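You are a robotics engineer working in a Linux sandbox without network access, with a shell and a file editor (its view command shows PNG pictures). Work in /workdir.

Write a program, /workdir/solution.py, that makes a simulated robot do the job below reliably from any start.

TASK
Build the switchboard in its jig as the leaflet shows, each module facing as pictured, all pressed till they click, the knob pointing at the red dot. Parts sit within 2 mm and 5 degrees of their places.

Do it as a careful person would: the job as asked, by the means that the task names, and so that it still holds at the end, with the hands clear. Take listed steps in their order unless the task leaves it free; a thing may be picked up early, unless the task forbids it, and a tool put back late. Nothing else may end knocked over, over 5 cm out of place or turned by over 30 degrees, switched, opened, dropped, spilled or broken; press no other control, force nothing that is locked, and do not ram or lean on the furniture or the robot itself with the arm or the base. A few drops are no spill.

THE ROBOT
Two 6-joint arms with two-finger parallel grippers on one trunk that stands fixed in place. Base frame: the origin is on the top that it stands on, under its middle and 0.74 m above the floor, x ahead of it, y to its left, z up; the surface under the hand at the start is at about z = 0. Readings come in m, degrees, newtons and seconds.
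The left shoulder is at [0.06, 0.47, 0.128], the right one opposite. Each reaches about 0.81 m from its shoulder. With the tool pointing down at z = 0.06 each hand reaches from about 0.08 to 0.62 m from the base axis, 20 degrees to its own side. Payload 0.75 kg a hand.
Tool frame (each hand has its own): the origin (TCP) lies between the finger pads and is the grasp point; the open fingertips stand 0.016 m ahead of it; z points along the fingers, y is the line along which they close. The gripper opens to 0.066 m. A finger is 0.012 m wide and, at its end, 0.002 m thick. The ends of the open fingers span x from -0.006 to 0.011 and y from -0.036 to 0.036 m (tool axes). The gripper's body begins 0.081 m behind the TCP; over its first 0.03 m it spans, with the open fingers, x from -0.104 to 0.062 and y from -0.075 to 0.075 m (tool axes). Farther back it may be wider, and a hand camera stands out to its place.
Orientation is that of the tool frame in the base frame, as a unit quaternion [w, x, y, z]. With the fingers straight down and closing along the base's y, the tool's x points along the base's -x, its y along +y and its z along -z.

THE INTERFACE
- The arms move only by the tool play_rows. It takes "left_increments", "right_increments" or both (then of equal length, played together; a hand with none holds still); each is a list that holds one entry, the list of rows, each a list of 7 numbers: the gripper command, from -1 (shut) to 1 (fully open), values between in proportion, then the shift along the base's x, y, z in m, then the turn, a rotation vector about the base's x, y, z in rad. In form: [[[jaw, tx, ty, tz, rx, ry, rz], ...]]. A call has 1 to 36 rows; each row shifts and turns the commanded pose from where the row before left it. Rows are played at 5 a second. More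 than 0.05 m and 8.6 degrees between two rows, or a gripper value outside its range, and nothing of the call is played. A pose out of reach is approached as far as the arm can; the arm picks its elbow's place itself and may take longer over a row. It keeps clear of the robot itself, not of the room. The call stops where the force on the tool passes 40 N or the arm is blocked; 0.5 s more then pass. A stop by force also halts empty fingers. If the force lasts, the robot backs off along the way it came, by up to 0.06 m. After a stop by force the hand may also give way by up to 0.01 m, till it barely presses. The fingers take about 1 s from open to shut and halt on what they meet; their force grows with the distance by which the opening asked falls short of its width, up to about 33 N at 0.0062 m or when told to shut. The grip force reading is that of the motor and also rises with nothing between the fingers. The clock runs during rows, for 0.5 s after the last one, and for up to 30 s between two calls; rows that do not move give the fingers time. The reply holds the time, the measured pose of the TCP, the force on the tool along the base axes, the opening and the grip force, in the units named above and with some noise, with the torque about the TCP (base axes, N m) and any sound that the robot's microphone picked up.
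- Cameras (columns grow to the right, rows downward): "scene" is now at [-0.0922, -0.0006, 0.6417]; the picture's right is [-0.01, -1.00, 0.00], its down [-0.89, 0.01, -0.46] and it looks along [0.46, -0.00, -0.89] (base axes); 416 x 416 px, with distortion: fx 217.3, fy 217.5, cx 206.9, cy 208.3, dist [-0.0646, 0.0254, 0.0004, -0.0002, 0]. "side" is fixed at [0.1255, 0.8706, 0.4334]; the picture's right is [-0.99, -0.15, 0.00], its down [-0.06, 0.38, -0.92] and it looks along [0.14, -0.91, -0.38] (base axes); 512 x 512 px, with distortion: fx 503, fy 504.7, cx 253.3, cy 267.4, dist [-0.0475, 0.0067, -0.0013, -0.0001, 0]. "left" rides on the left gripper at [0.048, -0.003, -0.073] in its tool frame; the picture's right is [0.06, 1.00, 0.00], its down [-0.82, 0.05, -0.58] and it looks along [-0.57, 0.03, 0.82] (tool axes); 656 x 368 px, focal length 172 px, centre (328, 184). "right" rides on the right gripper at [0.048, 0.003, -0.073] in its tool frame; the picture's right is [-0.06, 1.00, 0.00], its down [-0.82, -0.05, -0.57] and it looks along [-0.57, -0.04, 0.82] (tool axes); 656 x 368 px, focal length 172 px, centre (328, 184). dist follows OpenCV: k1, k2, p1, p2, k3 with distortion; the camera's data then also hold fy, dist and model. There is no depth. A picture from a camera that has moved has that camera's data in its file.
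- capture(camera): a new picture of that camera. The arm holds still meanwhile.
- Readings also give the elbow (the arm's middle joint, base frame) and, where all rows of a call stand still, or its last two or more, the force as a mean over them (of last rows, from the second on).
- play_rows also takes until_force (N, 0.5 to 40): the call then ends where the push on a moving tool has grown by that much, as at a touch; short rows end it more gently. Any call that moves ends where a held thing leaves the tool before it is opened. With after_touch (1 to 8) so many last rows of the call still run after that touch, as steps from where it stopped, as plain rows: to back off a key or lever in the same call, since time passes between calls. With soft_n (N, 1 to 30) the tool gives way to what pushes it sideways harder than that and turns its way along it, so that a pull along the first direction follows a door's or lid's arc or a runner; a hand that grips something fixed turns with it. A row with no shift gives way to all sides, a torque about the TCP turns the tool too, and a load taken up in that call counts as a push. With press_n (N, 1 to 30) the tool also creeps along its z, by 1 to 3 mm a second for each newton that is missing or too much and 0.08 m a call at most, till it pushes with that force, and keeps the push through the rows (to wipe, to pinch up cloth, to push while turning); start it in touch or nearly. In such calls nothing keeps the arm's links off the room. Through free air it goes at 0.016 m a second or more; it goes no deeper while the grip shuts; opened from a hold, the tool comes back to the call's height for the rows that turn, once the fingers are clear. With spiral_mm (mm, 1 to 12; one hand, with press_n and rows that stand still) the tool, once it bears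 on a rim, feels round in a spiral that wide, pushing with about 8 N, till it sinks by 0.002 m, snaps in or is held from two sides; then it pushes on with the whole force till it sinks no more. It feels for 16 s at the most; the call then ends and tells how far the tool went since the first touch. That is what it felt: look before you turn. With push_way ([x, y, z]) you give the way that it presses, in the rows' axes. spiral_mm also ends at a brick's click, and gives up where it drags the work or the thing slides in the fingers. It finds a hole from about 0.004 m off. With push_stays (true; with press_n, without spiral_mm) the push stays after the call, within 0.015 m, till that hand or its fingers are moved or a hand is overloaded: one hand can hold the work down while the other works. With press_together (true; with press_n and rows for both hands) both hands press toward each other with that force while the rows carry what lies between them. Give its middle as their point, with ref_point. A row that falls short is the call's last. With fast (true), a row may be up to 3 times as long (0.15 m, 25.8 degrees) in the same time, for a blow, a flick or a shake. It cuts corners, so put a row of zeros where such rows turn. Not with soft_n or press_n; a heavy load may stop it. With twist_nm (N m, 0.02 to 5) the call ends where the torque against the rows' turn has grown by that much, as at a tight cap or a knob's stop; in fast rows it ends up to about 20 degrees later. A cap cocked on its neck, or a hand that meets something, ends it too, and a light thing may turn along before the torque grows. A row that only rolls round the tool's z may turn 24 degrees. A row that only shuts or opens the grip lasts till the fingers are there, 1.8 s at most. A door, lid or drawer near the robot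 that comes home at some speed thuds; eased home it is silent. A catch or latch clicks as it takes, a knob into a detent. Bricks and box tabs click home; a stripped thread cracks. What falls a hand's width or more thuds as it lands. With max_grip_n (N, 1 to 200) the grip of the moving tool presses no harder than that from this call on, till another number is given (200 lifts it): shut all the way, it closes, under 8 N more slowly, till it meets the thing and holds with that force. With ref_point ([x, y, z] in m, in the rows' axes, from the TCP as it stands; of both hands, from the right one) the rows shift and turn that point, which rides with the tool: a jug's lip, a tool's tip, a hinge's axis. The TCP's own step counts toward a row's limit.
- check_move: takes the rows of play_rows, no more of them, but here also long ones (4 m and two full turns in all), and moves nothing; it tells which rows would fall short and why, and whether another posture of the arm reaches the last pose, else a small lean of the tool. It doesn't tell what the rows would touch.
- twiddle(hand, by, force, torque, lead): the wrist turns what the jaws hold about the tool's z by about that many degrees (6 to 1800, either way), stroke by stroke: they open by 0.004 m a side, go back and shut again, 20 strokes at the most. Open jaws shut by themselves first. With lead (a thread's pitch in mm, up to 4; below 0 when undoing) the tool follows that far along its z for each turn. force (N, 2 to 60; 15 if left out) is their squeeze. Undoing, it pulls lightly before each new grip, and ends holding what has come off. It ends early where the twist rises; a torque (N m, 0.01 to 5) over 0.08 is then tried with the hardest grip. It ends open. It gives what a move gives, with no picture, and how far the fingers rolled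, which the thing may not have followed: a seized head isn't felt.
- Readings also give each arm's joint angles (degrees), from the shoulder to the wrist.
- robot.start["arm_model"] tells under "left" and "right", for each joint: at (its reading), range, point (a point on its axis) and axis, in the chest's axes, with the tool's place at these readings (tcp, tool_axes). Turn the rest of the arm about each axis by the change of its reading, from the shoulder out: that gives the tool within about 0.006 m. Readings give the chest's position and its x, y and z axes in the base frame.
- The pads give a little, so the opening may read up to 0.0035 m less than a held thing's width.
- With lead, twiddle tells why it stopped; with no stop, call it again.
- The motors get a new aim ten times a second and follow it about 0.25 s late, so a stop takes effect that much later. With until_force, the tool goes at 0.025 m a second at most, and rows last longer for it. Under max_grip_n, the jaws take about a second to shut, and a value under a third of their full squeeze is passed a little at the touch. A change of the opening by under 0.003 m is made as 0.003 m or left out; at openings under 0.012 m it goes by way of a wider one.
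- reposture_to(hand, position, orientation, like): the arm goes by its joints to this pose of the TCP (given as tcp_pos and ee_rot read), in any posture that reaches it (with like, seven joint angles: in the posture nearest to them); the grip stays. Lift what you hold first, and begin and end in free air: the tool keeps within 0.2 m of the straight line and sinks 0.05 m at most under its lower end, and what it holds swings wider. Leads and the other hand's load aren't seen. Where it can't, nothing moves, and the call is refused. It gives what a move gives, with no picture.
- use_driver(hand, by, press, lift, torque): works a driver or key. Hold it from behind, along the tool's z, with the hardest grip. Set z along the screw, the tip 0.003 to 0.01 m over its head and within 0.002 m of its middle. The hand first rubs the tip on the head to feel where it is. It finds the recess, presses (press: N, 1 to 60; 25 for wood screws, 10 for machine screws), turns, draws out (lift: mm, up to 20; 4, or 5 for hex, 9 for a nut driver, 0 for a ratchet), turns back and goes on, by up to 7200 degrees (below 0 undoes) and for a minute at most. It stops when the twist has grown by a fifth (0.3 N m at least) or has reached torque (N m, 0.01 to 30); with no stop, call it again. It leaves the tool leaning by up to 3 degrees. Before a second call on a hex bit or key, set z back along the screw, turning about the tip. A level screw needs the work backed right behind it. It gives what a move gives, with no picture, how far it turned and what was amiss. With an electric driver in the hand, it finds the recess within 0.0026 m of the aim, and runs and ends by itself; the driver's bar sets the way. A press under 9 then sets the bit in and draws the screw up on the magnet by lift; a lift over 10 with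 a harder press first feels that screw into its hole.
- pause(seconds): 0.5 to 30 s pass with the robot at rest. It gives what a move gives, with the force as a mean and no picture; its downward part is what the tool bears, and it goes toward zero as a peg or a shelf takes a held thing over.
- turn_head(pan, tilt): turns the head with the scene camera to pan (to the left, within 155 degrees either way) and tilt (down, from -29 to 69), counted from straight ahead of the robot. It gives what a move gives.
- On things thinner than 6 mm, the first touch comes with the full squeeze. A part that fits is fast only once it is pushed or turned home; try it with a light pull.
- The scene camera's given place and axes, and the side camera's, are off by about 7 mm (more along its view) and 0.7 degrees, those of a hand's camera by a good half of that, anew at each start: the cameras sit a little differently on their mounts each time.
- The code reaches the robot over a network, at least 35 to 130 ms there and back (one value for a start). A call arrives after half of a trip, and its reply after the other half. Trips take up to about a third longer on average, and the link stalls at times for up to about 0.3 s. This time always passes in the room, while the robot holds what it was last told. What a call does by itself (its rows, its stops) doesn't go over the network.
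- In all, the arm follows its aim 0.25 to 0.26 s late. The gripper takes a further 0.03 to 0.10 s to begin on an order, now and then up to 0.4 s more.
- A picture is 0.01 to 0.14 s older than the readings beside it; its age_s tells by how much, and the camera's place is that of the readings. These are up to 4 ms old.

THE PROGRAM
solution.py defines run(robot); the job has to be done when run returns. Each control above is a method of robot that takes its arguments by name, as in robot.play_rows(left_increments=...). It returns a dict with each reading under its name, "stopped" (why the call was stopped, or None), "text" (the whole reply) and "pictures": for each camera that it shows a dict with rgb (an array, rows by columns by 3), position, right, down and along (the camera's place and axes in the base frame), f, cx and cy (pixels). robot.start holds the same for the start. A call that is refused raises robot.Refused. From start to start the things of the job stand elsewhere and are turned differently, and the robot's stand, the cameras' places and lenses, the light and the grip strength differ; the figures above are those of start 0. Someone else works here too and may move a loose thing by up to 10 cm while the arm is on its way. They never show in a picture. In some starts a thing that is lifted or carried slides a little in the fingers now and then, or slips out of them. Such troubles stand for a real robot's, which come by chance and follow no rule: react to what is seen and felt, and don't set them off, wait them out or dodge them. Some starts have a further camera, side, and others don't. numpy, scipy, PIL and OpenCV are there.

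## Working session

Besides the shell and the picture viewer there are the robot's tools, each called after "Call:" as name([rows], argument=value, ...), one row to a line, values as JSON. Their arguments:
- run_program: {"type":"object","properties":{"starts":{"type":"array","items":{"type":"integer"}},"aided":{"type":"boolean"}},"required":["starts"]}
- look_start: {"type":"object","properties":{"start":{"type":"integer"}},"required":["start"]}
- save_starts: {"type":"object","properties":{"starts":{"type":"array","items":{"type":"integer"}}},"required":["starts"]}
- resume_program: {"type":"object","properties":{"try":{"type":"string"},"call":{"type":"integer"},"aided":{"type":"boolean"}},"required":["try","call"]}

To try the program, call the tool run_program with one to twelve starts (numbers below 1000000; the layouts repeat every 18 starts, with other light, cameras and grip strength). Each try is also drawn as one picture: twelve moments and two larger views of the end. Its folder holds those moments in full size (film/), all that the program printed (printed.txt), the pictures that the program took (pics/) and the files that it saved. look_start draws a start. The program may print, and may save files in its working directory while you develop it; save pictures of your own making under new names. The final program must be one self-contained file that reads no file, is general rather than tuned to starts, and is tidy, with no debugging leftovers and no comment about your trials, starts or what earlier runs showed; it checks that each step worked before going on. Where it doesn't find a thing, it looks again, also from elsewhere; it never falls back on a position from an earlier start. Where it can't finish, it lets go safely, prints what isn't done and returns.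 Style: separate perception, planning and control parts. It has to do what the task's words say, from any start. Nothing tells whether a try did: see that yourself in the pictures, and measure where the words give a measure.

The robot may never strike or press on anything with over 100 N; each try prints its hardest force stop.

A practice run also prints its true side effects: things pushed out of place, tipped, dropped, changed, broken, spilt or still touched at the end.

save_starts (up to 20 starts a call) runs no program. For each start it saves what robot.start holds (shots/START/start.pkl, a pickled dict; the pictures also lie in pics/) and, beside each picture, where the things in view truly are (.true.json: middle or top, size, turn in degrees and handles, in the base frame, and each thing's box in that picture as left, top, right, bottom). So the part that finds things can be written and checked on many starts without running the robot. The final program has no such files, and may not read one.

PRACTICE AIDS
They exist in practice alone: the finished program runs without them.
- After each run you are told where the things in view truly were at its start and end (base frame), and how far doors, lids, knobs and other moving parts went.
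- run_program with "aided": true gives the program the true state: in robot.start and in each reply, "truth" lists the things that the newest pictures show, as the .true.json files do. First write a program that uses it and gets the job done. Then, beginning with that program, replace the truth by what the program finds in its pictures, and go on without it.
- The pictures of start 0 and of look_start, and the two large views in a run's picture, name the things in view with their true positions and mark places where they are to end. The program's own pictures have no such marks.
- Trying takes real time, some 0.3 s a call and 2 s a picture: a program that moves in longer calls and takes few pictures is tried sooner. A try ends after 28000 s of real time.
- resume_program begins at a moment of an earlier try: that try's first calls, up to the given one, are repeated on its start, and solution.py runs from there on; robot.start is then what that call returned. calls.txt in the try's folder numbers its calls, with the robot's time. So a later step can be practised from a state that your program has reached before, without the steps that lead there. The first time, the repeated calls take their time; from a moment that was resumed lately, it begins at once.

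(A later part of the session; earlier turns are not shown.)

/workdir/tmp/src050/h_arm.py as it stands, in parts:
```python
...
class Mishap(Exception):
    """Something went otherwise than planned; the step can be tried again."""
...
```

View /workdir/runs/052_start196/film.png

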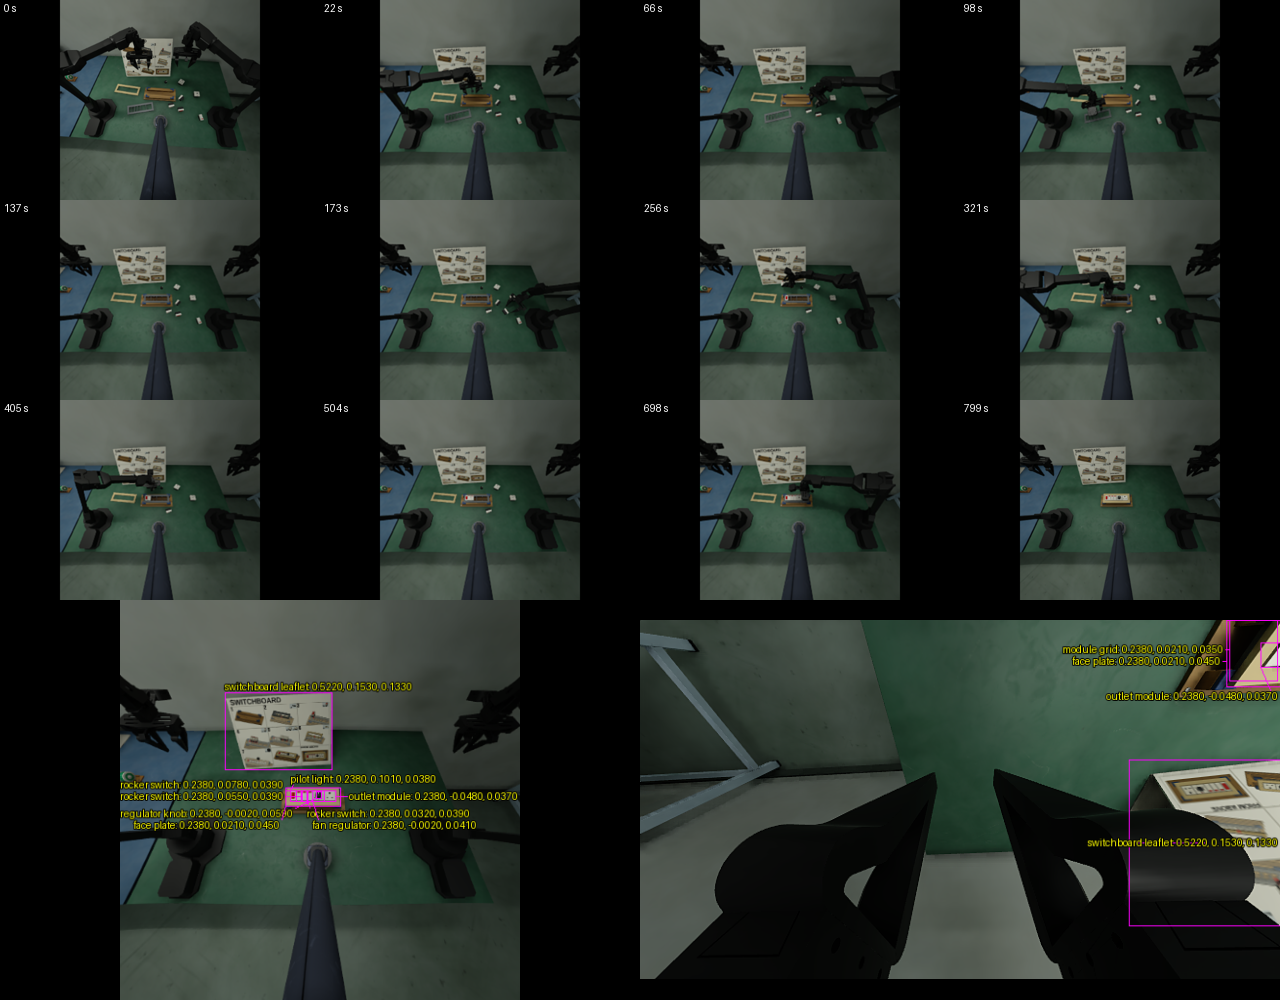

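```bash
cd /workdir && sed -n 1715,2060p solution.py
```

```text
# ======================================================================================
# Control: moving an arm whose joints are soft and have friction
# ======================================================================================

MOST_ROWS, LONGEST_ROW, WIDEST_ROW = 36, 48 * MM, 8.4 * DEG


class Mishap(Exception):
    """Something went otherwise than planned; the step can be tried again."""


class Shortfall(Mishap):
    """An arm came only near to the pose that it was sent to."""


class Unfinished(Exception):
    """The job cannot go on."""


class Arm:
    """Aims each motor beyond its goal by the joint's sag and play, and corrects by the readings."""

    SAG = np.array([0, -1.75, -0.62, -0.35, -0.25, 0]) * DEG
    PLAY = np.array([0.13, 0.62, 0.30, 0.15, 0.17, 0.15]) * DEG
    PLAY_UNDER_LOAD = np.array([0, 0.68, 0, 0, 0, 0]) * DEG
    GIVE_PER_TORQUE = np.array([0.25, 0.25, 0.2, 0.5, 0.45, 2.5]) * DEG

    def __init__(self, robot, side):
        self.robot, self.side = robot, side
        self.chain = Chain(robot.start, side)
        self.model = ArmModel(self.chain)
        self.jaw, self.parked = FULL_OPENING, False
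        self.clicks, self.pops = 0, 0
        self.part, self.grasp, self.barred = None, None, []
        self._read(robot.start)
        axes = Rotation.from_matrix(np.transpose(robot.start["arm_model"][side]["tool_axes"])).as_matrix()
        camera = View(robot.start["pictures"][side]).frame
        self.stated_mount = inverse(pose(robot.start[side + "_tcp_pos"], axes)) @ camera
        self.mount = self.stated_mount
        self._settle(np.zeros(6))

    @property
    def tool(self):
        """The true pose of the tool."""
        return self.model.tool(self.joints)

    @property
    def has_hold(self):
        """Whether the fingers are still kept apart by the part that they took."""
        return self.part is not None and self.opening > self.grasp.width - 7 * MM

    def prisms(self):
        """The arm as it stands, for the other arm to avoid."""
        upper, fore, _ = self.chain.links(self.joints)
        elbow = self.chain.shoulder + upper
        return [beam(self.chain.shoulder, elbow, 75), beam(elbow, elbow + fore, 75),
                box((-104, 66), span(160), (-240, FINGER_TIP), "finger", frame=self.tool)]

    def _read(self, reply):
        w, x, y, z = reply[self.side + "_ee_rot"]
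        rotation = Rotation.from_quat([x, y, z, w]).as_matrix()
        self.joints = self.chain.solve(pose(reply[self.side + "_tcp_pos"], rotation))
        self.opening, self.clock = reply[self.side + "_grip_width"], reply["clock"]
        self.force = np.array(reply.get(self.side + "_mean force", reply[self.side + "_force"]))
        self.torque = np.array(reply[self.side + "_wrist_torque"])

    def _play(self, joints):
        return self.PLAY + self.PLAY_UNDER_LOAD * np.abs(self.chain.loads(joints))

    def _lead(self, joints, slack):
        """How far the motors must aim beyond the joints, with the slack (-1 to 1) taken up."""
        return self.SAG * self.chain.loads(joints) + slack * self._play(joints)

    def _settle(self, slack):
        """Takes the motors' aim to be the one that holds the arm where it is read to stand."""
        self.slack, self.aim = slack, self.joints + self._lead(self.joints, slack)

    def _feel_slack(self):
        self.slack = np.clip((self.aim - self.joints - self._lead(self.joints, 0)) / self._play(self.joints), -1, 1)

    def _send(self, aims, rest):
        """Plays the rows that take the motors through these aims, then so many rows of rest."""
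        frames = [self.chain.forward(self.aim)]
        for frame in self.chain.forward(np.reshape(aims, (-1, 6))):
            frames.extend(straight_path(frames[-1], frame, LONGEST_ROW, WIDEST_ROW))
        frames = np.array(frames + frames[-1:] * rest)
        jaw = 2 * self.jaw / FULL_OPENING - 1
        rows = [[jaw, *step] for step in difference(frames[1:], frames[:-1]).tolist()]
        for first in range(0, len(rows), MOST_ROWS):
            try:
                reply = self.robot.play_rows(**{self.side + "_increments": [rows[first:first + MOST_ROWS]]})
            except self.robot.Refused as refusal:
                raise Mishap(f"the {self.side} arm's move was refused") from refusal
            self._read(reply)
            heard = str(reply.get("heard"))
            self.clicks += max(heard.count("snap"), heard.count("click"))
            self.pops += heard.count("pop")
            if reply["stopped"] or (len(aims) and "out of reach" in reply["text"]):
                self._settle(np.zeros(6))
                if reply["stopped"]:
                    raise Mishap(f"the {self.side} arm was stopped")
                raise Shortfall(f"the {self.side} arm fell short")
        self.aim = self.chain.solve(frames[-1])

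    def follow_joints(self, path, rest=0, free=True):
        """Takes the joints along a path, a row for each entry. A goal in free air that is not reached is barred."""
        aims, previous, slack = [], self.joints, self.slack
        for joints in path:
            step = joints - previous
            slack = slack + np.minimum(np.abs(step) / (0.4 * self.PLAY), 1) * (np.sign(step) - slack)
            aims.append(joints + self._lead(joints, slack))
            previous = joints
        try:
            self._send(aims, rest)
        except Mishap:
            if free and (self.part is None or self.has_hold):
                self.barred.append(path[-1])
            raise
        if free:
            self._settle(slack)
        else:
            self._feel_slack()

    def follow(self, path, rest=0, free=True):
        """Takes the tool through some poses, slowly enough that no joint is set swinging."""
        corners, rows = np.vstack([self.joints, self.model.joints(np.array(path))]), []
        for start, end in zip(corners, corners[1:]):
            rows.extend(np.linspace(start, end, int(np.abs(end - start).max() / (6.1 * DEG)) + 2)[1:])
        self.follow_joints(rows, rest, free)

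    def go(self, target, stride, rest=0, free=True):
        self.follow(straight_path(self.tool, target, stride), rest=rest, free=free)

    def nudge(self, target):
        """Takes the fingertips a short way by shoulder and wrist, since the other joints' play leads them astray."""
        moving, matched = [1, 3, 4, 5], [0, 1, 2, 5]
        wanted = difference(target @ PINCH, self.tool @ PINCH)[matched]
        joints = self.joints.copy()
        joints[moving] += np.linalg.solve(self.chain.tip_slopes(joints)[moving][:, matched].T, wanted)
        self.follow_joints([joints], free=False)

    def bear(self, target, forces):
        """Aims beyond a pose, joint by joint, so that the fingertips bear down with these forces in turn."""
        joints = self.model.joints(target)
        levers = -self.chain.tip_slopes(joints)[:, 2]
        self.follow_joints(joints + np.outer(forces, levers * self.GIVE_PER_TORQUE), free=False)

    def set_jaw(self, opening):
        """Opens or shuts the fingers, again if a stop halts them."""
        self.jaw = float(np.clip(opening, 0, FULL_OPENING))
        for _ in range(3):
            with suppress(Mishap):
                self._send([], rest=1)
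                return self._feel_slack()
        raise Mishap(f"the {self.side} fingers are blocked")

    def capture(self):
        return self.robot.capture(camera=self.side)["pictures"][self.side]

    def view(self, picture):
        view = View(picture, self.tool @ self.mount)
        hide_fingers(view, self.tool, self.opening)
        return view

    def look(self):
        return self.view(self.capture())


# ======================================================================================
# Control: taking the hands about the bench
# ======================================================================================

class Driver:
    """Moves one arm at a time along clear routes, the other one parked."""

    def __init__(self, bench):
        self.bench = bench

    def travel(self, arm, goal, opening=None):
        for other in self.bench.arms:
            if other is not arm:
                self.park(other)
        self._drive(arm, goal, arm.jaw if opening is None else opening)

    def park(self, arm):
        if not arm.parked:
            self._drive(arm, pose(arm.chain.shoulder * (1, 1, 0) + (0.25, 0, 0.26), DOWN), arm.jaw)
            arm.parked = True

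    def back_off(self, arm, way, distance):
        arm.go(shifted(arm.tool, way * distance), stride=12 * MM)

    def _drive(self, arm, goal, opening):
        load = part_balls(arm.part.shape, inverse(arm.grasp.tool)) if arm.part else None
        path = self.bench.room(arm, arm.part).route(goal, max(opening, arm.opening), load)
        if path is None:
            raise Mishap("no clear way")
        arm.jaw, arm.parked = opening, False
        arm.follow_joints(path, rest=1)


# ======================================================================================
# Control: looking for things
# ======================================================================================

HEAD_POSES = ((0, 62), (-25, 55), (25, 55), (0, 48), (0, 69))
TIME_ALLOWED = 3000.0


class Scout:
    """Takes pictures and keeps the bench's knowledge up to date with them."""

    def __init__(self, robot, bench, driver):
        self.robot, self.bench, self.driver = robot, bench, driver
        self.examined = []

    def check_time(self):
        if max(arm.clock for arm in self.bench.arms) > TIME_ALLOWED:
            raise Unfinished("the job has taken too long")

    def find_jig(self):
        for head in HEAD_POSES:
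            view = self._scene(*head)
            jig = find_large(view, "jig", (0.28, 0, 0), 0.35)
            leaflet = find_leaflet(view, jig.frame) if jig else None
            if leaflet is not None:
                self.bench.set_jig(jig, leaflet)
                self.bench.places = self._take_in(view).table_places(0.03)
                return
        raise Unfinished("the jig and its leaflet were not found")

    def calibrate(self, arm):
        """Learns how the arm and its camera differ from their readings, by views of the jig."""
        jig, best_mount = self.bench.jig, 0.0
        for tool in calibration_poses(self.bench.room(arm), jig.frame):
            self.driver.travel(arm, tool, FULL_OPENING)
            picture = arm.capture()
            if not arm.model.sightings and best_mount < 0.9:
                mount, agreement = find_mount(picture, arm.stated_mount, arm.opening)
                if agreement > best_mount:
                    arm.mount, best_mount = mount, agreement
                if best_mount < 0.7:
                    continue
            view = arm.view(picture)
            fit = find_jig_closely(view, jig.frame, rough=len(arm.model.sightings) < 2)
            if fit.agreement > 0.7:
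                information = fit.information + np.linalg.inv(spread(0.05, 20 * DEG))
                doubt = np.linalg.inv(information) + spread(0.6 * MM, 0.25 * DEG)
                arm.model.learn(arm.joints, inverse(arm.tool) @ fit.frame, jig.frame, doubt)

    def take_stock(self):
        """Looks closely at the specks, as long as they may be parts that are missing."""
        while self._inspect_next(self.bench.missing(), 0.2):
            pass

    def find(self, kind):
        """The loose parts of a kind, nearest first. While one is missing, it is searched for."""
        searches, self.examined = self._searches(), []
        while kind in self.bench.missing() and (self._inspect_next({kind}, 0.1) or next(searches, False)):
            pass
        parts = [part for part in self.bench.loose if part.kind == kind]
        if not parts:
            raise Unfinished(f"the {kind} was not found")
        return sorted(parts, key=lambda part: length(part.middle - self.bench.jig.middle))

    def track(self, arm, part, reach):
        """Looks at a part before the hand. Tells whether it is much as it was thought to be."""
        view, others, on_board = arm.look(), self.bench.solids(part), self.bench.on_board(part)
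        doubt = spread(4 * MM + reach / 2, (4 if on_board else 1.5) * DEG, 6 * DEG, 5 * MM)
        seen = refit(view, Part(part.kind, part.frame if on_board else settled(part.frame)), doubt, reach, others)
        if seen and seen.score < 0.85 and part.kind in LARGE_KINDS and not on_board:  # It may have moved lengthwise.
            found = recognise(view, [part.kind], part.middle * (1, 1, 0), 0.13, others)
            found = found and refit(view, found, doubt, 0, others)
            seen = found if found and found.score > seen.score + 0.05 else seen
        if seen is None:
            self.bench.forget(part)
            raise Mishap(f"the {part.kind} is not where it was")
        change = difference(seen.frame, part.frame)
        surprise = max(length(change[:3]) / (15 * MM), length(change[3:]) / (12 * DEG))
        as_thought = seen.kind == part.kind and surprise < (0.35 if on_board else 1.0)
        part.kind, part.frame = seen.kind, seen.frame
        return as_thought

    def check_hold(self, arm, view, others):
        """Measures how the part sits in the fingers."""
        part = arm.part
        part.frame = arm.tool @ inverse(arm.grasp.tool)
        seen = refit_held(view, part, arm.tool, others) if arm.has_hold else None
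        if seen is None:
            arm.grasp = Grasp(arm.grasp.tool, arm.grasp.width, arm.grasp.opening, rough=True)
            raise Mishap(f"the {part.kind} is not in the fingers as it should be")
        part.frame = seen.frame
        arm.grasp = grasp_as_held(part.kind, inverse(part.frame) @ arm.tool)

    def sight(self, arm, board, insist=True):
        """Looks at the board and at any held part. Gives the board's pose as this picture has it."""
        view = arm.look()
        if arm.part:
            self.check_hold(arm, view, [(self.bench.board_shape, board)])
        return self._fit_board(view, board, arm.part, insist)

    def sight_laid(self, arm, part, board):
        """Measures how a part lies on the board."""
        view = arm.look()
        board = self._fit_board(view, board, None)
        as_seen = board @ inverse(self.bench.jig.frame)
        seen = refit(view, Part(part.kind, as_seen @ part.frame), spread(1 * MM, 1.5 * DEG, height=4 * MM), 7 * MM,
                     [(self.bench.board_shape, board)])
        if seen is None:
            self.bench.forget(part)
            raise Mishap(f"the {part.kind} is not seen on the board")
        part.kind, part.frame = seen.kind, inverse(as_seen) @ seen.frame

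    def _fit_board(self, view, board, held, insist=True):
        """The board's pose in a view. If it is not seen clearly, that is a mishap or else the old pose stands."""
        as_seen = board @ inverse(self.bench.jig.frame)
        others = [part.solid if part is held else (part.shape, as_seen @ part.frame)
                  for part in self.bench.loose if part is held or self.bench.on_board(part)]
        shape, doubt = self.bench.board_shape, spread(4 * MM, 1 * DEG)
        fit = fit_edges(view, shape, board, doubt, others, (9, 6, 4, 2))
        if fit.agreement > 0.5:
            return fit.frame
        if fit_edges(view, shape, fit.frame, doubt, others, (2,), shadowed=True).agreement > 0.75:
            return fit.frame
        if insist:
            raise Mishap("the board is not seen clearly")
        return board

    def _scene(self, pan, tilt):
        for arm in self.bench.arms:
            self.driver.park(arm)
        self.robot.turn_head(pan=pan, tilt=tilt)
        return View(self.robot.capture(camera="scene")["pictures"]["scene"])

    def _take_in(self, view):
        """Notes the large parts and the specks in a view of the whole table."""
        for kind in sorted(self.bench.missing() & set(LARGE_KINDS)):
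            part = find_large(view, kind, (0.25, 0, 0), 0.55)
            self.bench.loose += [part] if part else []
        top = TopView(view, self.bench.cover())
        self.bench.specks, self.examined = [speck for speck in self.bench.specks if speck.score > 1], []
        self._note_specks(top)
        return top

    def _note_specks(self, top):
```

```bash
cd /workdir && sed -n 2060,2433p solution.py
```

```text
    def _note_specks(self, top):
        """Adds the specks that are neither known parts, nor examined, nor noted more clearly already."""
        known = self.examined + [part.middle for part in self.bench.loose if part.shape.radius < SMALL]
        for kinds, specks in ((MODULE_KINDS, top.light_specks()), (("knob",), top.dark_specks())):
            for score, place in specks:
                twins = [speck for speck in self.bench.specks
                         if speck.kinds == kinds and length(speck.middle - place) < 0.035]
                is_new = all(length((other - place)[:2]) > 0.028 for other in known)
                if is_new and all(twin.score < score for twin in twins):
                    self.bench.specks = [speck for speck in self.bench.specks if speck not in twins]
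                    self.bench.specks.append(Speck(place, kinds, min(score, 1.0)))

    def _searches(self):
        """Ever wider ways of turning up specks."""
        for head in HEAD_POSES[:3]:
            self._take_in(self._scene(*head))
            yield True
        for place in carry(self.bench.jig.frame, [-0.06 * X, 0.06 * X]):
            self.bench.specks.append(Speck(place, tuple(self.bench.missing()), 0.15, MODULE_TOP * MM))
            yield True
        for part in [part for part in self.bench.loose if part.kind in MODULE_KINDS]:
            self.bench.forget(part)
        yield True
        spots = []
        for place in sorted(self.bench.places, key=lambda place: length(place - self.bench.jig.middle)):
            spots += [place] if all(length(place - spot) > 0.14 for spot in spots) else []
        for spot in spots:
            self.bench.specks.append(Speck(spot, tuple(self.bench.missing()), 0.15))
            yield True

    def _inspect_next(self, kinds, least_score):
        """Looks at the likeliest speck that may be of these kinds. Tells whether there was one."""
        specks = [speck for speck in self.bench.specks if kinds & set(speck.kinds) and speck.score > least_score]
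        if not specks:
            return False
        self.check_time()
        active = [arm.tool[:3, 3] for arm in self.bench.arms if not arm.parked] or [self.bench.jig.middle]
        speck = max(specks, key=lambda speck: speck.promise - 0.3 * length(speck.middle - active[0]))
        look = look_pose([self.bench.room(arm) for arm in self.bench.arms], speck.middle + speck.height * Z)
        try:
            if look is not None:
                with suppress(Shortfall):
                    self.driver.travel(*look, FULL_OPENING)
        finally:
            self.bench.specks.remove(speck)
            self.examined.append(speck.middle)
        if look is not None:
            view = look[0].look()
            self._examine(view, speck)
            if speck.height:
                self._examine_board(view, speck)
        return True

    def _examine(self, view, speck):
        """Recognises what lies at and round a speck in a hand camera's view."""
        for kind in sorted(self.bench.missing() & set(speck.kinds) & set(LARGE_KINDS)):
            part = recognise(view, [kind], speck.middle, 0.13, self.bench.solids())
            if part and not self.bench.on_board(part, -5 * MM):
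                self.bench.loose.append(part)
        low, high = speck.middle[:2] - 0.2, speck.middle[:2] + 0.2
        top = TopView(view, self.bench.cover(), low, high)
        for kinds, found in ((MODULE_KINDS, top.light_specks()), (("knob",), top.dark_specks())):
            for _, place in sorted(found, key=lambda each: -each[0]):
                near = length(place - speck.middle) < 0.06
                if not near or self.bench.is_taken(place + 0.01 * Z) or not self.bench.missing() & set(kinds):
                    continue
                part = recognise(view, kinds, place, 0.02, self.bench.solids())
                if part is None or self.bench.is_taken(part.middle):
                    continue
                if shows_whole(view, part) or length((part.middle - speck.middle)[:2]) < 0.02:
                    self.bench.add_loose(part, shows_face(view, part))
                else:
                    self.bench.specks.append(Speck(part.middle, kinds, 2.0))
        self._note_specks(TopView(view, self.bench.cover(), low, high))

    def _examine_board(self, view, speck):
        """Recognises a missing part that has fallen on or against the board, near a speck."""
        for kind in sorted(self.bench.missing() & set(speck.kinds)):
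            part = recognise_fallen(view, kind, speck.middle, 0.1, self.bench.solids())
            if part and not self.bench.on_board(part, 10 * MM):
                self.bench.specks.append(Speck(part.middle, speck.kinds, 2.0))
            elif part and (part.kind in self.bench.missing() or not shows_face(view, part)):
                self.bench.add_loose(part, shows_face(view, part))
                board = self._fit_board(view, self.bench.jig.frame, None, insist=False)
                part.frame = self.bench.jig.frame @ inverse(board) @ part.frame


# ======================================================================================
# Control: handling the parts
# ======================================================================================

HARDEST_PUSH, HARDEST_READING = 30.0, 29.0


class Fitter:
    """Picks parts up, puts them down, and seats them."""

    def __init__(self, bench, driver, scout):
        self.bench, self.driver, self.scout = bench, driver, scout

    def pick(self, part, arm, grasp):
        """Takes the part, unless it turns out to lie otherwise than the grasp was planned for."""
        self.driver.travel(arm, part.frame @ grasp.tool @ pose(-STANDOFF * Z), grasp.opening)
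        if not self.scout.track(arm, part, 21 * MM):
            return
        arm.go(part.frame @ grasp.tool @ pose(-22 * MM * Z), stride=12 * MM, rest=1)
        if not self.scout.track(arm, part, 7 * MM):
            self.driver.back_off(arm, -arm.tool[:3, 2], STANDOFF / 2)
            return
        arm.go(part.frame @ grasp.tool, stride=4 * MM, rest=1)
        arm.set_jaw(0)
        if abs(arm.opening - grasp.width) > 5 * MM and not (grasp.rough and arm.opening > grasp.width):
            arm.set_jaw(grasp.opening)
            raise Mishap(f"the fingers missed the {part.kind}")
        arm.part, arm.grasp = part, grasp.as_taken(inverse(part.frame) @ arm.tool)
        arm.go(self.bench.room(arm).raised(arm.tool, LIFT), stride=10 * MM, rest=1)
        if not grasp.rough:
            self.scout.check_hold(arm, arm.look(), self.bench.solids(part))

    def slide(self, part, arm, tool, shift):
        """Draws a part along the table under the shut fingertips, unless it turns out to lie otherwise."""
        room, middle = self.bench.room(arm), part.middle
        self.driver.travel(arm, room.raised(tool, LIFT), NEARLY_SHUT)
        if not self.scout.track(arm, part, 21 * MM):
            return
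        tool = shifted(tool, part.middle - middle)
        arm.go(shifted(tool, 6 * MM * Z), stride=7 * MM, rest=1)
        bearing = self._lower(arm, 1.5 * MM)
        arm.follow(straight_path(bearing, shifted(bearing, shift), 4 * MM), rest=1, free=False)
        part.frame = shifted(part.frame, shift)
        arm.go(room.raised(arm.tool, LIFT), stride=10 * MM, rest=1)
        self.scout.track(arm, part, 21 * MM)

    def put_down(self, arm, frame):
        """Lowers the held part at a resting pose until the table bears it, and lets go."""
        part = arm.part
        self.driver.travel(arm, self.bench.room(arm).raised(frame @ arm.grasp.tool, LIFT))
        if not arm.has_hold:
            raise Mishap(f"the {part.kind} has left the fingers")
        arm.go(shifted(frame @ arm.grasp.tool, 10 * MM * Z), stride=7 * MM)
        self._lower(arm, 3 * MM)
        part.frame = settled(arm.tool @ inverse(arm.grasp.tool))
        if arm.grasp.rough:
            self.bench.forget(part)
        arm.follow([arm.tool], free=False)
        self._let_go(arm, arm.grasp.opening)
        self.driver.back_off(arm, -arm.tool[:3, 2], STANDOFF)

    def seat(self, arm, seat):
        """Leads the held part into its seat and pushes it home, as far as the fingers can go with it."""
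        part, board = arm.part, self.bench.jig.frame
        in_board = inverse(board) @ seat
        self.driver.travel(arm, self.bench.room(arm).raised(seat @ arm.grasp.tool, CARRYING_HEIGHT - seat[2, 3]))
        board = self._enter(arm, in_board, board)
        if part.kind != "plate":
            self._push(arm, board @ in_board @ arm.grasp.tool, 3 if part.kind == "grid" else HARDEST_PUSH)
        part.frame = seat
        if part.kind == "plate":  # The inner finger has little room until it is clear above the modules.
            self._let_go(arm, arm.opening + 4 * MM)
            self.driver.back_off(arm, Z, 7 * MM)
        self._let_go(arm, arm.opening + 10 * MM)
        self.driver.back_off(arm, Z, LIFT)
        if part.kind == "grid" or self.bench.clicks_owed() > 0:
            self.scout.sight_laid(arm, part, board)

    def secure(self, part, seat):
        """Makes sure that a part that lies in its seat is home, and that all parts before it still are."""
        earlier = self.bench.fitted[1:] if any(arm.pops for arm in self.bench.arms) else []
        earlier.sort(key=lambda other: length(other.middle - part.middle), reverse=part.kind == "plate")
        for others, owed in ((earlier, 1), ([part, part] + earlier, 0)):
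            for other in others:
                if self.bench.clicks_owed() > owed:
                    arm = self._press(other.kind, seat if other is part else other.frame)
        if self.bench.clicks_owed() > 0:
            self.scout.sight_laid(arm, part, self.bench.jig.frame)
            raise Mishap(f"the {part.kind} does not click home")
        self.bench.add_fitted(part, seat)

    def _enter(self, arm, in_board, board):
        """Tries until the held part is well into its seat. Gives the board's pose as last seen."""
        part, entry = arm.part, ENTRIES[arm.part.kind]
        board = self._sight_held(arm, board)
        _, ways = entry.open_ways(self.bench.room(arm, part, at_board=True), board @ in_board, arm.grasp)
        for attempt, offset in enumerate(entry.aim_offsets):
            way = ways[attempt // 2 % len(ways)]
            aimed = in_board @ shifted(way, offset)
            for _ in range(3):
                arm.go(board @ aimed[0] @ arm.grasp.tool, stride=8 * MM)
                arm.go(board @ aimed[1] @ arm.grasp.tool, stride=4 * MM, rest=1)
                board = self._sight_held(arm, board)
                if length(difference(board @ aimed[1], part.frame)[:3]) < 4 * MM:
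                    break
            tools = aimed @ arm.grasp.tool
            if part.kind == "plate":  # Any lower, the inner fingertip could wedge itself in beside a module.
                tools = kept_above(tools, (MODULE_TOP - 0.5) * MM)
            tools = board @ tools
            if part.kind == "knob":
                for tool in tools[2:]:
                    arm.nudge(tool)
            else:
                for tool in tools[2:Entry.FREE_KEYS]:
                    arm.go(tool, stride=2.5 * MM)
                with suppress(Shortfall):
                    arm.follow(tools[Entry.FREE_KEYS:], rest=1, free=False)
            board = self._sight_held(arm, board, insist=False)
            if entry.has_entered(inverse(board @ in_board) @ part.frame):
                return board
            arm.go(shifted(arm.tool, (way[1] - way[-1])[2, 3] * Z), stride=4 * MM)
        raise Mishap(f"the {part.kind} does not enter its seat")

    def _sight_held(self, arm, board, insist=True):
        """Looks at the held part and the board, and makes sure that the hold will still do."""
        kind, before = arm.part.kind, arm.grasp.tool
        board = self.scout.sight(arm, board, insist)
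        if not arm.grasp.seat_turns or length(difference(arm.grasp.tool, before)[3:]) > 30 * DEG:
            raise Mishap(f"the {kind} is not held fit for seating")
        return board

    @staticmethod
    def _lower(arm, step):
        """Lowers the tool in up to nine steps, until something holds it back. Gives the pose that it was sent to."""
        sent = arm.tool
        for _ in range(9):
            sent = shifted(sent, -step * Z)
            arm.follow([shifted(sent, step / 2 * Z), sent], free=False)
            if arm.tool[2, 3] > sent[2, 3] + 2.2 * MM:
                break
        return sent

    @staticmethod
    def _push(arm, home, hardest, rolling=0.0):
        """Takes the tool down to its home pose and bears down ever harder, until a click or a force limit.

        At each step it rolls by so much for each N m on it, which makes both fingertips bear alike.
        """
        clicks, unloaded = arm.clicks, arm.torque
        try:
            if arm.tool[2, 3] > home[2, 3] + 3 * MM:
                arm.go(shifted(home, 1 * MM * Z), stride=2.5 * MM, free=False)
            for force in np.arange(3, hardest + 1, 3):
                if arm.clicks > clicks or arm.force[2] > HARDEST_READING:
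                    break
                roll = rolling * (arm.torque - unloaded) @ home[:3, 0]
                home = home @ PINCH @ pose(rotation=spin(0, roll)) @ inverse(PINCH)
                arm.bear(home, [force - 1.5, force])
        except Mishap:
            if arm.tool[2, 3] > home[2, 3] + 4 * MM:
                raise

    def _press(self, kind, seat):
        """Presses the part in a seat with the fingertips. Gives the arm that did it."""
        press = press_pose([self.bench.room(arm, at_board=True) for arm in self.bench.arms], kind, seat)
        if press is None:
            raise Mishap(f"the {kind} cannot be reached")
        arm, home, opening = press
        self.driver.travel(arm, self.bench.room(arm).raised(home, LIFT), opening)
        arm.go(shifted(home, 24 * MM * Z), stride=8 * MM, rest=2)
        home = self.scout.sight(arm, self.bench.jig.frame) @ inverse(self.bench.jig.frame) @ home
        arm.go(shifted(home, 10 * MM * Z), stride=5 * MM)
        self._push(arm, home, HARDEST_PUSH, 1.5 * DEG * opening / FULL_OPENING)
        self.driver.back_off(arm, Z, LIFT)
        return arm

    @staticmethod
    def _let_go(arm, opening):
        arm.part, arm.grasp = None, None
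        arm.set_jaw(opening)


# ======================================================================================
# The job
# ======================================================================================

MOST_MOVES, MOST_MISHAPS = 12, 8


class Job:
    def __init__(self, robot):
        self.bench = Bench([Arm(robot, side) for side in ("left", "right")])
        self.driver = Driver(self.bench)
        self.scout = Scout(robot, self.bench, self.driver)
        self.fitter = Fitter(self.bench, self.driver, self.scout)

    def build(self):
        self._persist(self.scout.find_jig)
        for arm in self.bench.arms:
            self._persist(self.scout.calibrate, arm)
        self._persist(self.scout.take_stock)
        for kind, x, z in STEPS:
            self._persist(self._fit, kind, self.bench.jig.frame @ pose((x * MM, 0, z * MM)))

    def stand_back(self):
        """Puts down what is still held and takes both hands clear."""
        for arm in self.bench.arms:
            with suppress(Unfinished):
                self._persist(lambda: arm.part and self._set_aside(arm), tries=3)
            with suppress(Unfinished):
                self._persist(self.driver.park, arm, tries=3)

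    def _persist(self, action, *arguments, tries=MOST_MISHAPS):
        """Carries an action out, beginning it again after each mishap."""
        for _ in range(tries):
            try:
                return action(*arguments)
            except Mishap as mishap:
                print("Mishap:", mishap)
                with suppress(Mishap):
                    self._recover()
        raise Unfinished("too many mishaps")

    def _fit(self, kind, seat):
        """Makes moves until one more part is fitted."""
        count = len(self.bench.fitted)
        for _ in range(MOST_MOVES):
            self.scout.check_time()
            self._move(kind, seat)
            if len(self.bench.fitted) > count:
                return
        raise Mishap(f"the {kind} is not getting to its seat")

    def _move(self, kind, seat):
        """Takes a held part to its seat or to a place on the way, or secures one in its seat, or picks one up."""
        for arm in self.bench.arms:
            if arm.part:
                wanted = arm.part.kind == kind and not arm.grasp.rough
                target = MovePlanner(self.bench, arm.part, seat).destination(arm, arm.grasp) if wanted else None
                if target is None:
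                    return self._set_aside(arm)
                if np.allclose(target[:3, 3], seat[:3, 3]):
                    return self.fitter.seat(arm, target)
                return self.fitter.put_down(arm, target)
        for part, turn_angle in product(self.bench.loose, SEAT_TURNS.get(kind, (0,))):
            if part.kind == kind and lies_in(part, seat @ flat_pose(0, 0, 0, turn_angle)):
                return self.fitter.secure(part, seat @ flat_pose(0, 0, 0, turn_angle))
        return self._fetch(kind, seat)

    def _fetch(self, kind, seat):
        """Picks up a part of a kind, first of all one on the board, or else moves one to where it can be picked up."""
        parts = self.scout.find(kind)
        planners = [MovePlanner(self.bench, part, seat) for part in list(filter(self.bench.on_board, parts)) or parts]
        for plan, act in ((MovePlanner.first_grasp, self.fitter.pick), (MovePlanner.slide, self.fitter.slide),
                          (MovePlanner.rough_grasp, self.fitter.pick)):
            for planner in planners:
                if move := plan(planner):
                    return act(planner.part, *move)
        for planner in planners:
            self.bench.forget(planner.part)
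        self.scout.take_stock()
        raise Mishap(f"the {kind} cannot be taken as it lies")

    def _set_aside(self, arm):
        target = MovePlanner(self.bench, arm.part, self.bench.jig.frame).resting_pose(arm, arm.grasp)
        if target is None:
            raise Unfinished(f"there is no place for the {arm.part.kind}")
        self.fitter.put_down(arm, target)

    def _recover(self):
        """Notes a part that has left the fingers, and gets the working hand up and clear."""
        for arm in self.bench.arms:
            if arm.part and not arm.has_hold:
                arm.part.frame = arm.tool @ inverse(arm.grasp.tool)
                self.bench.forget(arm.part, stray=40 * MM)
                arm.part, arm.grasp = None, None
            if not arm.parked and arm.tool[2, 3] < 0.11:
                arm.go(self.bench.room(arm).raised(arm.tool, min(0.12 - arm.tool[2, 3], 0.07)), stride=10 * MM)


def run(robot):
    job = Job(robot)
    try:
        job.build()
    except (Unfinished, robot.Refused) as reason:
        print("Not done:", ", ".join(step[0] for step in STEPS[len(job.bench.fitted):]), f"({reason})")
    job.stand_back()
```

```bash
cd /workdir && python3 - <<'E'
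import re
p='src/h_arm.py'
s=open(p).read()
old='''raise Mishap(f"the {self.side} arm was stopped")'''
new='''raise Mishap(f"the {self.side} arm was stopped ({reply['stopped']})")'''
assert s.count(old)==1
open(p,'w').write(s.replace(old,new))
E
cp solution.py tmp/solution052.py; python3 build.py; diff tmp/solution052.py solution.py; python3 -c "import ast;ast.parse(open('solution.py').read());print('ok')"; awk 'length>120' solution.py | wc -l; ls runs/052_start196/pics | tail -12; ls runs/052_start196/film; sed -n 1,60p solution.py
```

```text
1816c1816
<                     raise Mishap(f"the {self.side} arm was stopped")
---
>                     raise Mishap(f"the {self.side} arm was stopped ({reply['stopped']})")
ok
0
494_right.json
494_right.png
496_right.json
496_right.png
500_right.json
500_right.png
503_right.json
503_right.png
506_right.json
506_right.png
515_right.json
515_right.png
00_0s.png
01_22s.png
02_66s.png
03_98s.png
04_137s.png
05_173s.png
06_256s.png
07_321s.png
08_405s.png
09_504s.png
10_698s.png
11_799s.png
"""Builds the switchboard in its jig with two soft arms and their hand cameras.

Perception fits models of the parts to the pictures. Planning chooses arms, grasps, routes and ways into the
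seats. Control carries the moves out and checks each by sight, by the fingers' opening and by the latches' clicks.
"""
from contextlib import suppress
from copy import copy
from functools import cache, cached_property
from itertools import product

import cv2
import numpy as np
from scipy.spatial.transform import Rotation

MM = 1e-3
DEG = np.pi / 180
X, Y, Z = np.eye(3)


# ======================================================================================
# Geometry: poses are 4 x 4 matrices, lengths metres, angles radians
# ======================================================================================

def turn(vector):
    """The rotation matrix of a rotation vector."""
    return Rotation.from_rotvec(vector).as_matrix()


def turn_vector(matrix):
    """The rotation vector of a rotation matrix."""
    return Rotation.from_matrix(matrix).as_rotvec()


def pose(position=(0, 0, 0), rotation=np.eye(3)):
    """A pose, or an array of poses from arrays of positions and rotations."""
    position = np.asarray(position, float)
    result = np.zeros(np.broadcast_shapes(position.shape[:-1], rotation.shape[:-2]) + (4, 4))
    result[..., :3, :3], result[..., :3, 3], result[..., 3, 3] = rotation, position, 1
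    return result


def flat_pose(x, y, z, yaw):
    return pose((x, y, z), turn(Z * yaw))


def inverse(frame):
    return pose(-frame[:3, :3].T @ frame[:3, 3], frame[:3, :3].T)


def carry(frame, points):
    return np.asarray(points) @ frame[:3, :3].T + frame[:3, 3]


def difference(target, source):
    """The shift and turn, along the base axes, that take source to target."""
    rotation = target[..., :3, :3] @ np.swapaxes(source[..., :3, :3], -1, -2)
    return np.concatenate([target[..., :3, 3] - source[..., :3, 3], turn_vector(rotation)], axis=-1)


def moved(frame, step):
```

```bash
cd /workdir && grep -n "#" solution.py | grep -v "# ====" | cut -c1-170
```

```text
21:# Geometry: poses are 4 x 4 matrices, lengths metres, angles radians
91:# Shapes: things are sets of painted convex prisms
94:# A paint's colour; its tint (see View.tints) facing up and in shade; how far these tints stray.
238:# The parts, in mm, each standing on z = 0 and facing +y as in the leaflet
352:# Perception: cameras and the fitting of shapes to the edges in a picture
571:# Perception: searching a picture for things by their paints
861:# Perception: following things that are known to be near a pose
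952:# Kinematics: the arms as drawn, and as the hand cameras show them to be
1067:# Planning: the room to move in
1073:# The robot refuses to bring a hand, by its readings, nearer than a berth to the core (radius, height) of its base.
1275:# Planning: how to hold each part, and the moves that take it to its seat
1331:    if kind == "knob":  # The fingers keep off its pointer, so that the camera can read that.
1495:# Planning: the order of the job, and how each part is led into its seat
1555:# Where a module slides, its tilt changes too, so that the wrist makes that move and not the stiff shoulder.
1572:# The opening of the fingertips that press a part home, and the height at which they meet it, in mm.
1573:# A rocker is pressed over its pivot, where it does not rock.
1601:# Planning: what is known of the bench
1717:# Control: moving an arm whose joints are soft and have friction
1885:# Control: taking the hands about the bench
1918:# Control: looking for things
1986:        if seen and seen.score < 0.85 and part.kind in LARGE_KINDS and not on_board:  # It may have moved lengthwise.
2148:# Control: handling the parts
2217:        if part.kind == "plate":  # The inner finger has little room until it is clear above the modules.
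2253:            if part.kind == "plate":  # Any lower, the inner fingertip could wedge itself in beside a module.
2330:# The job
```

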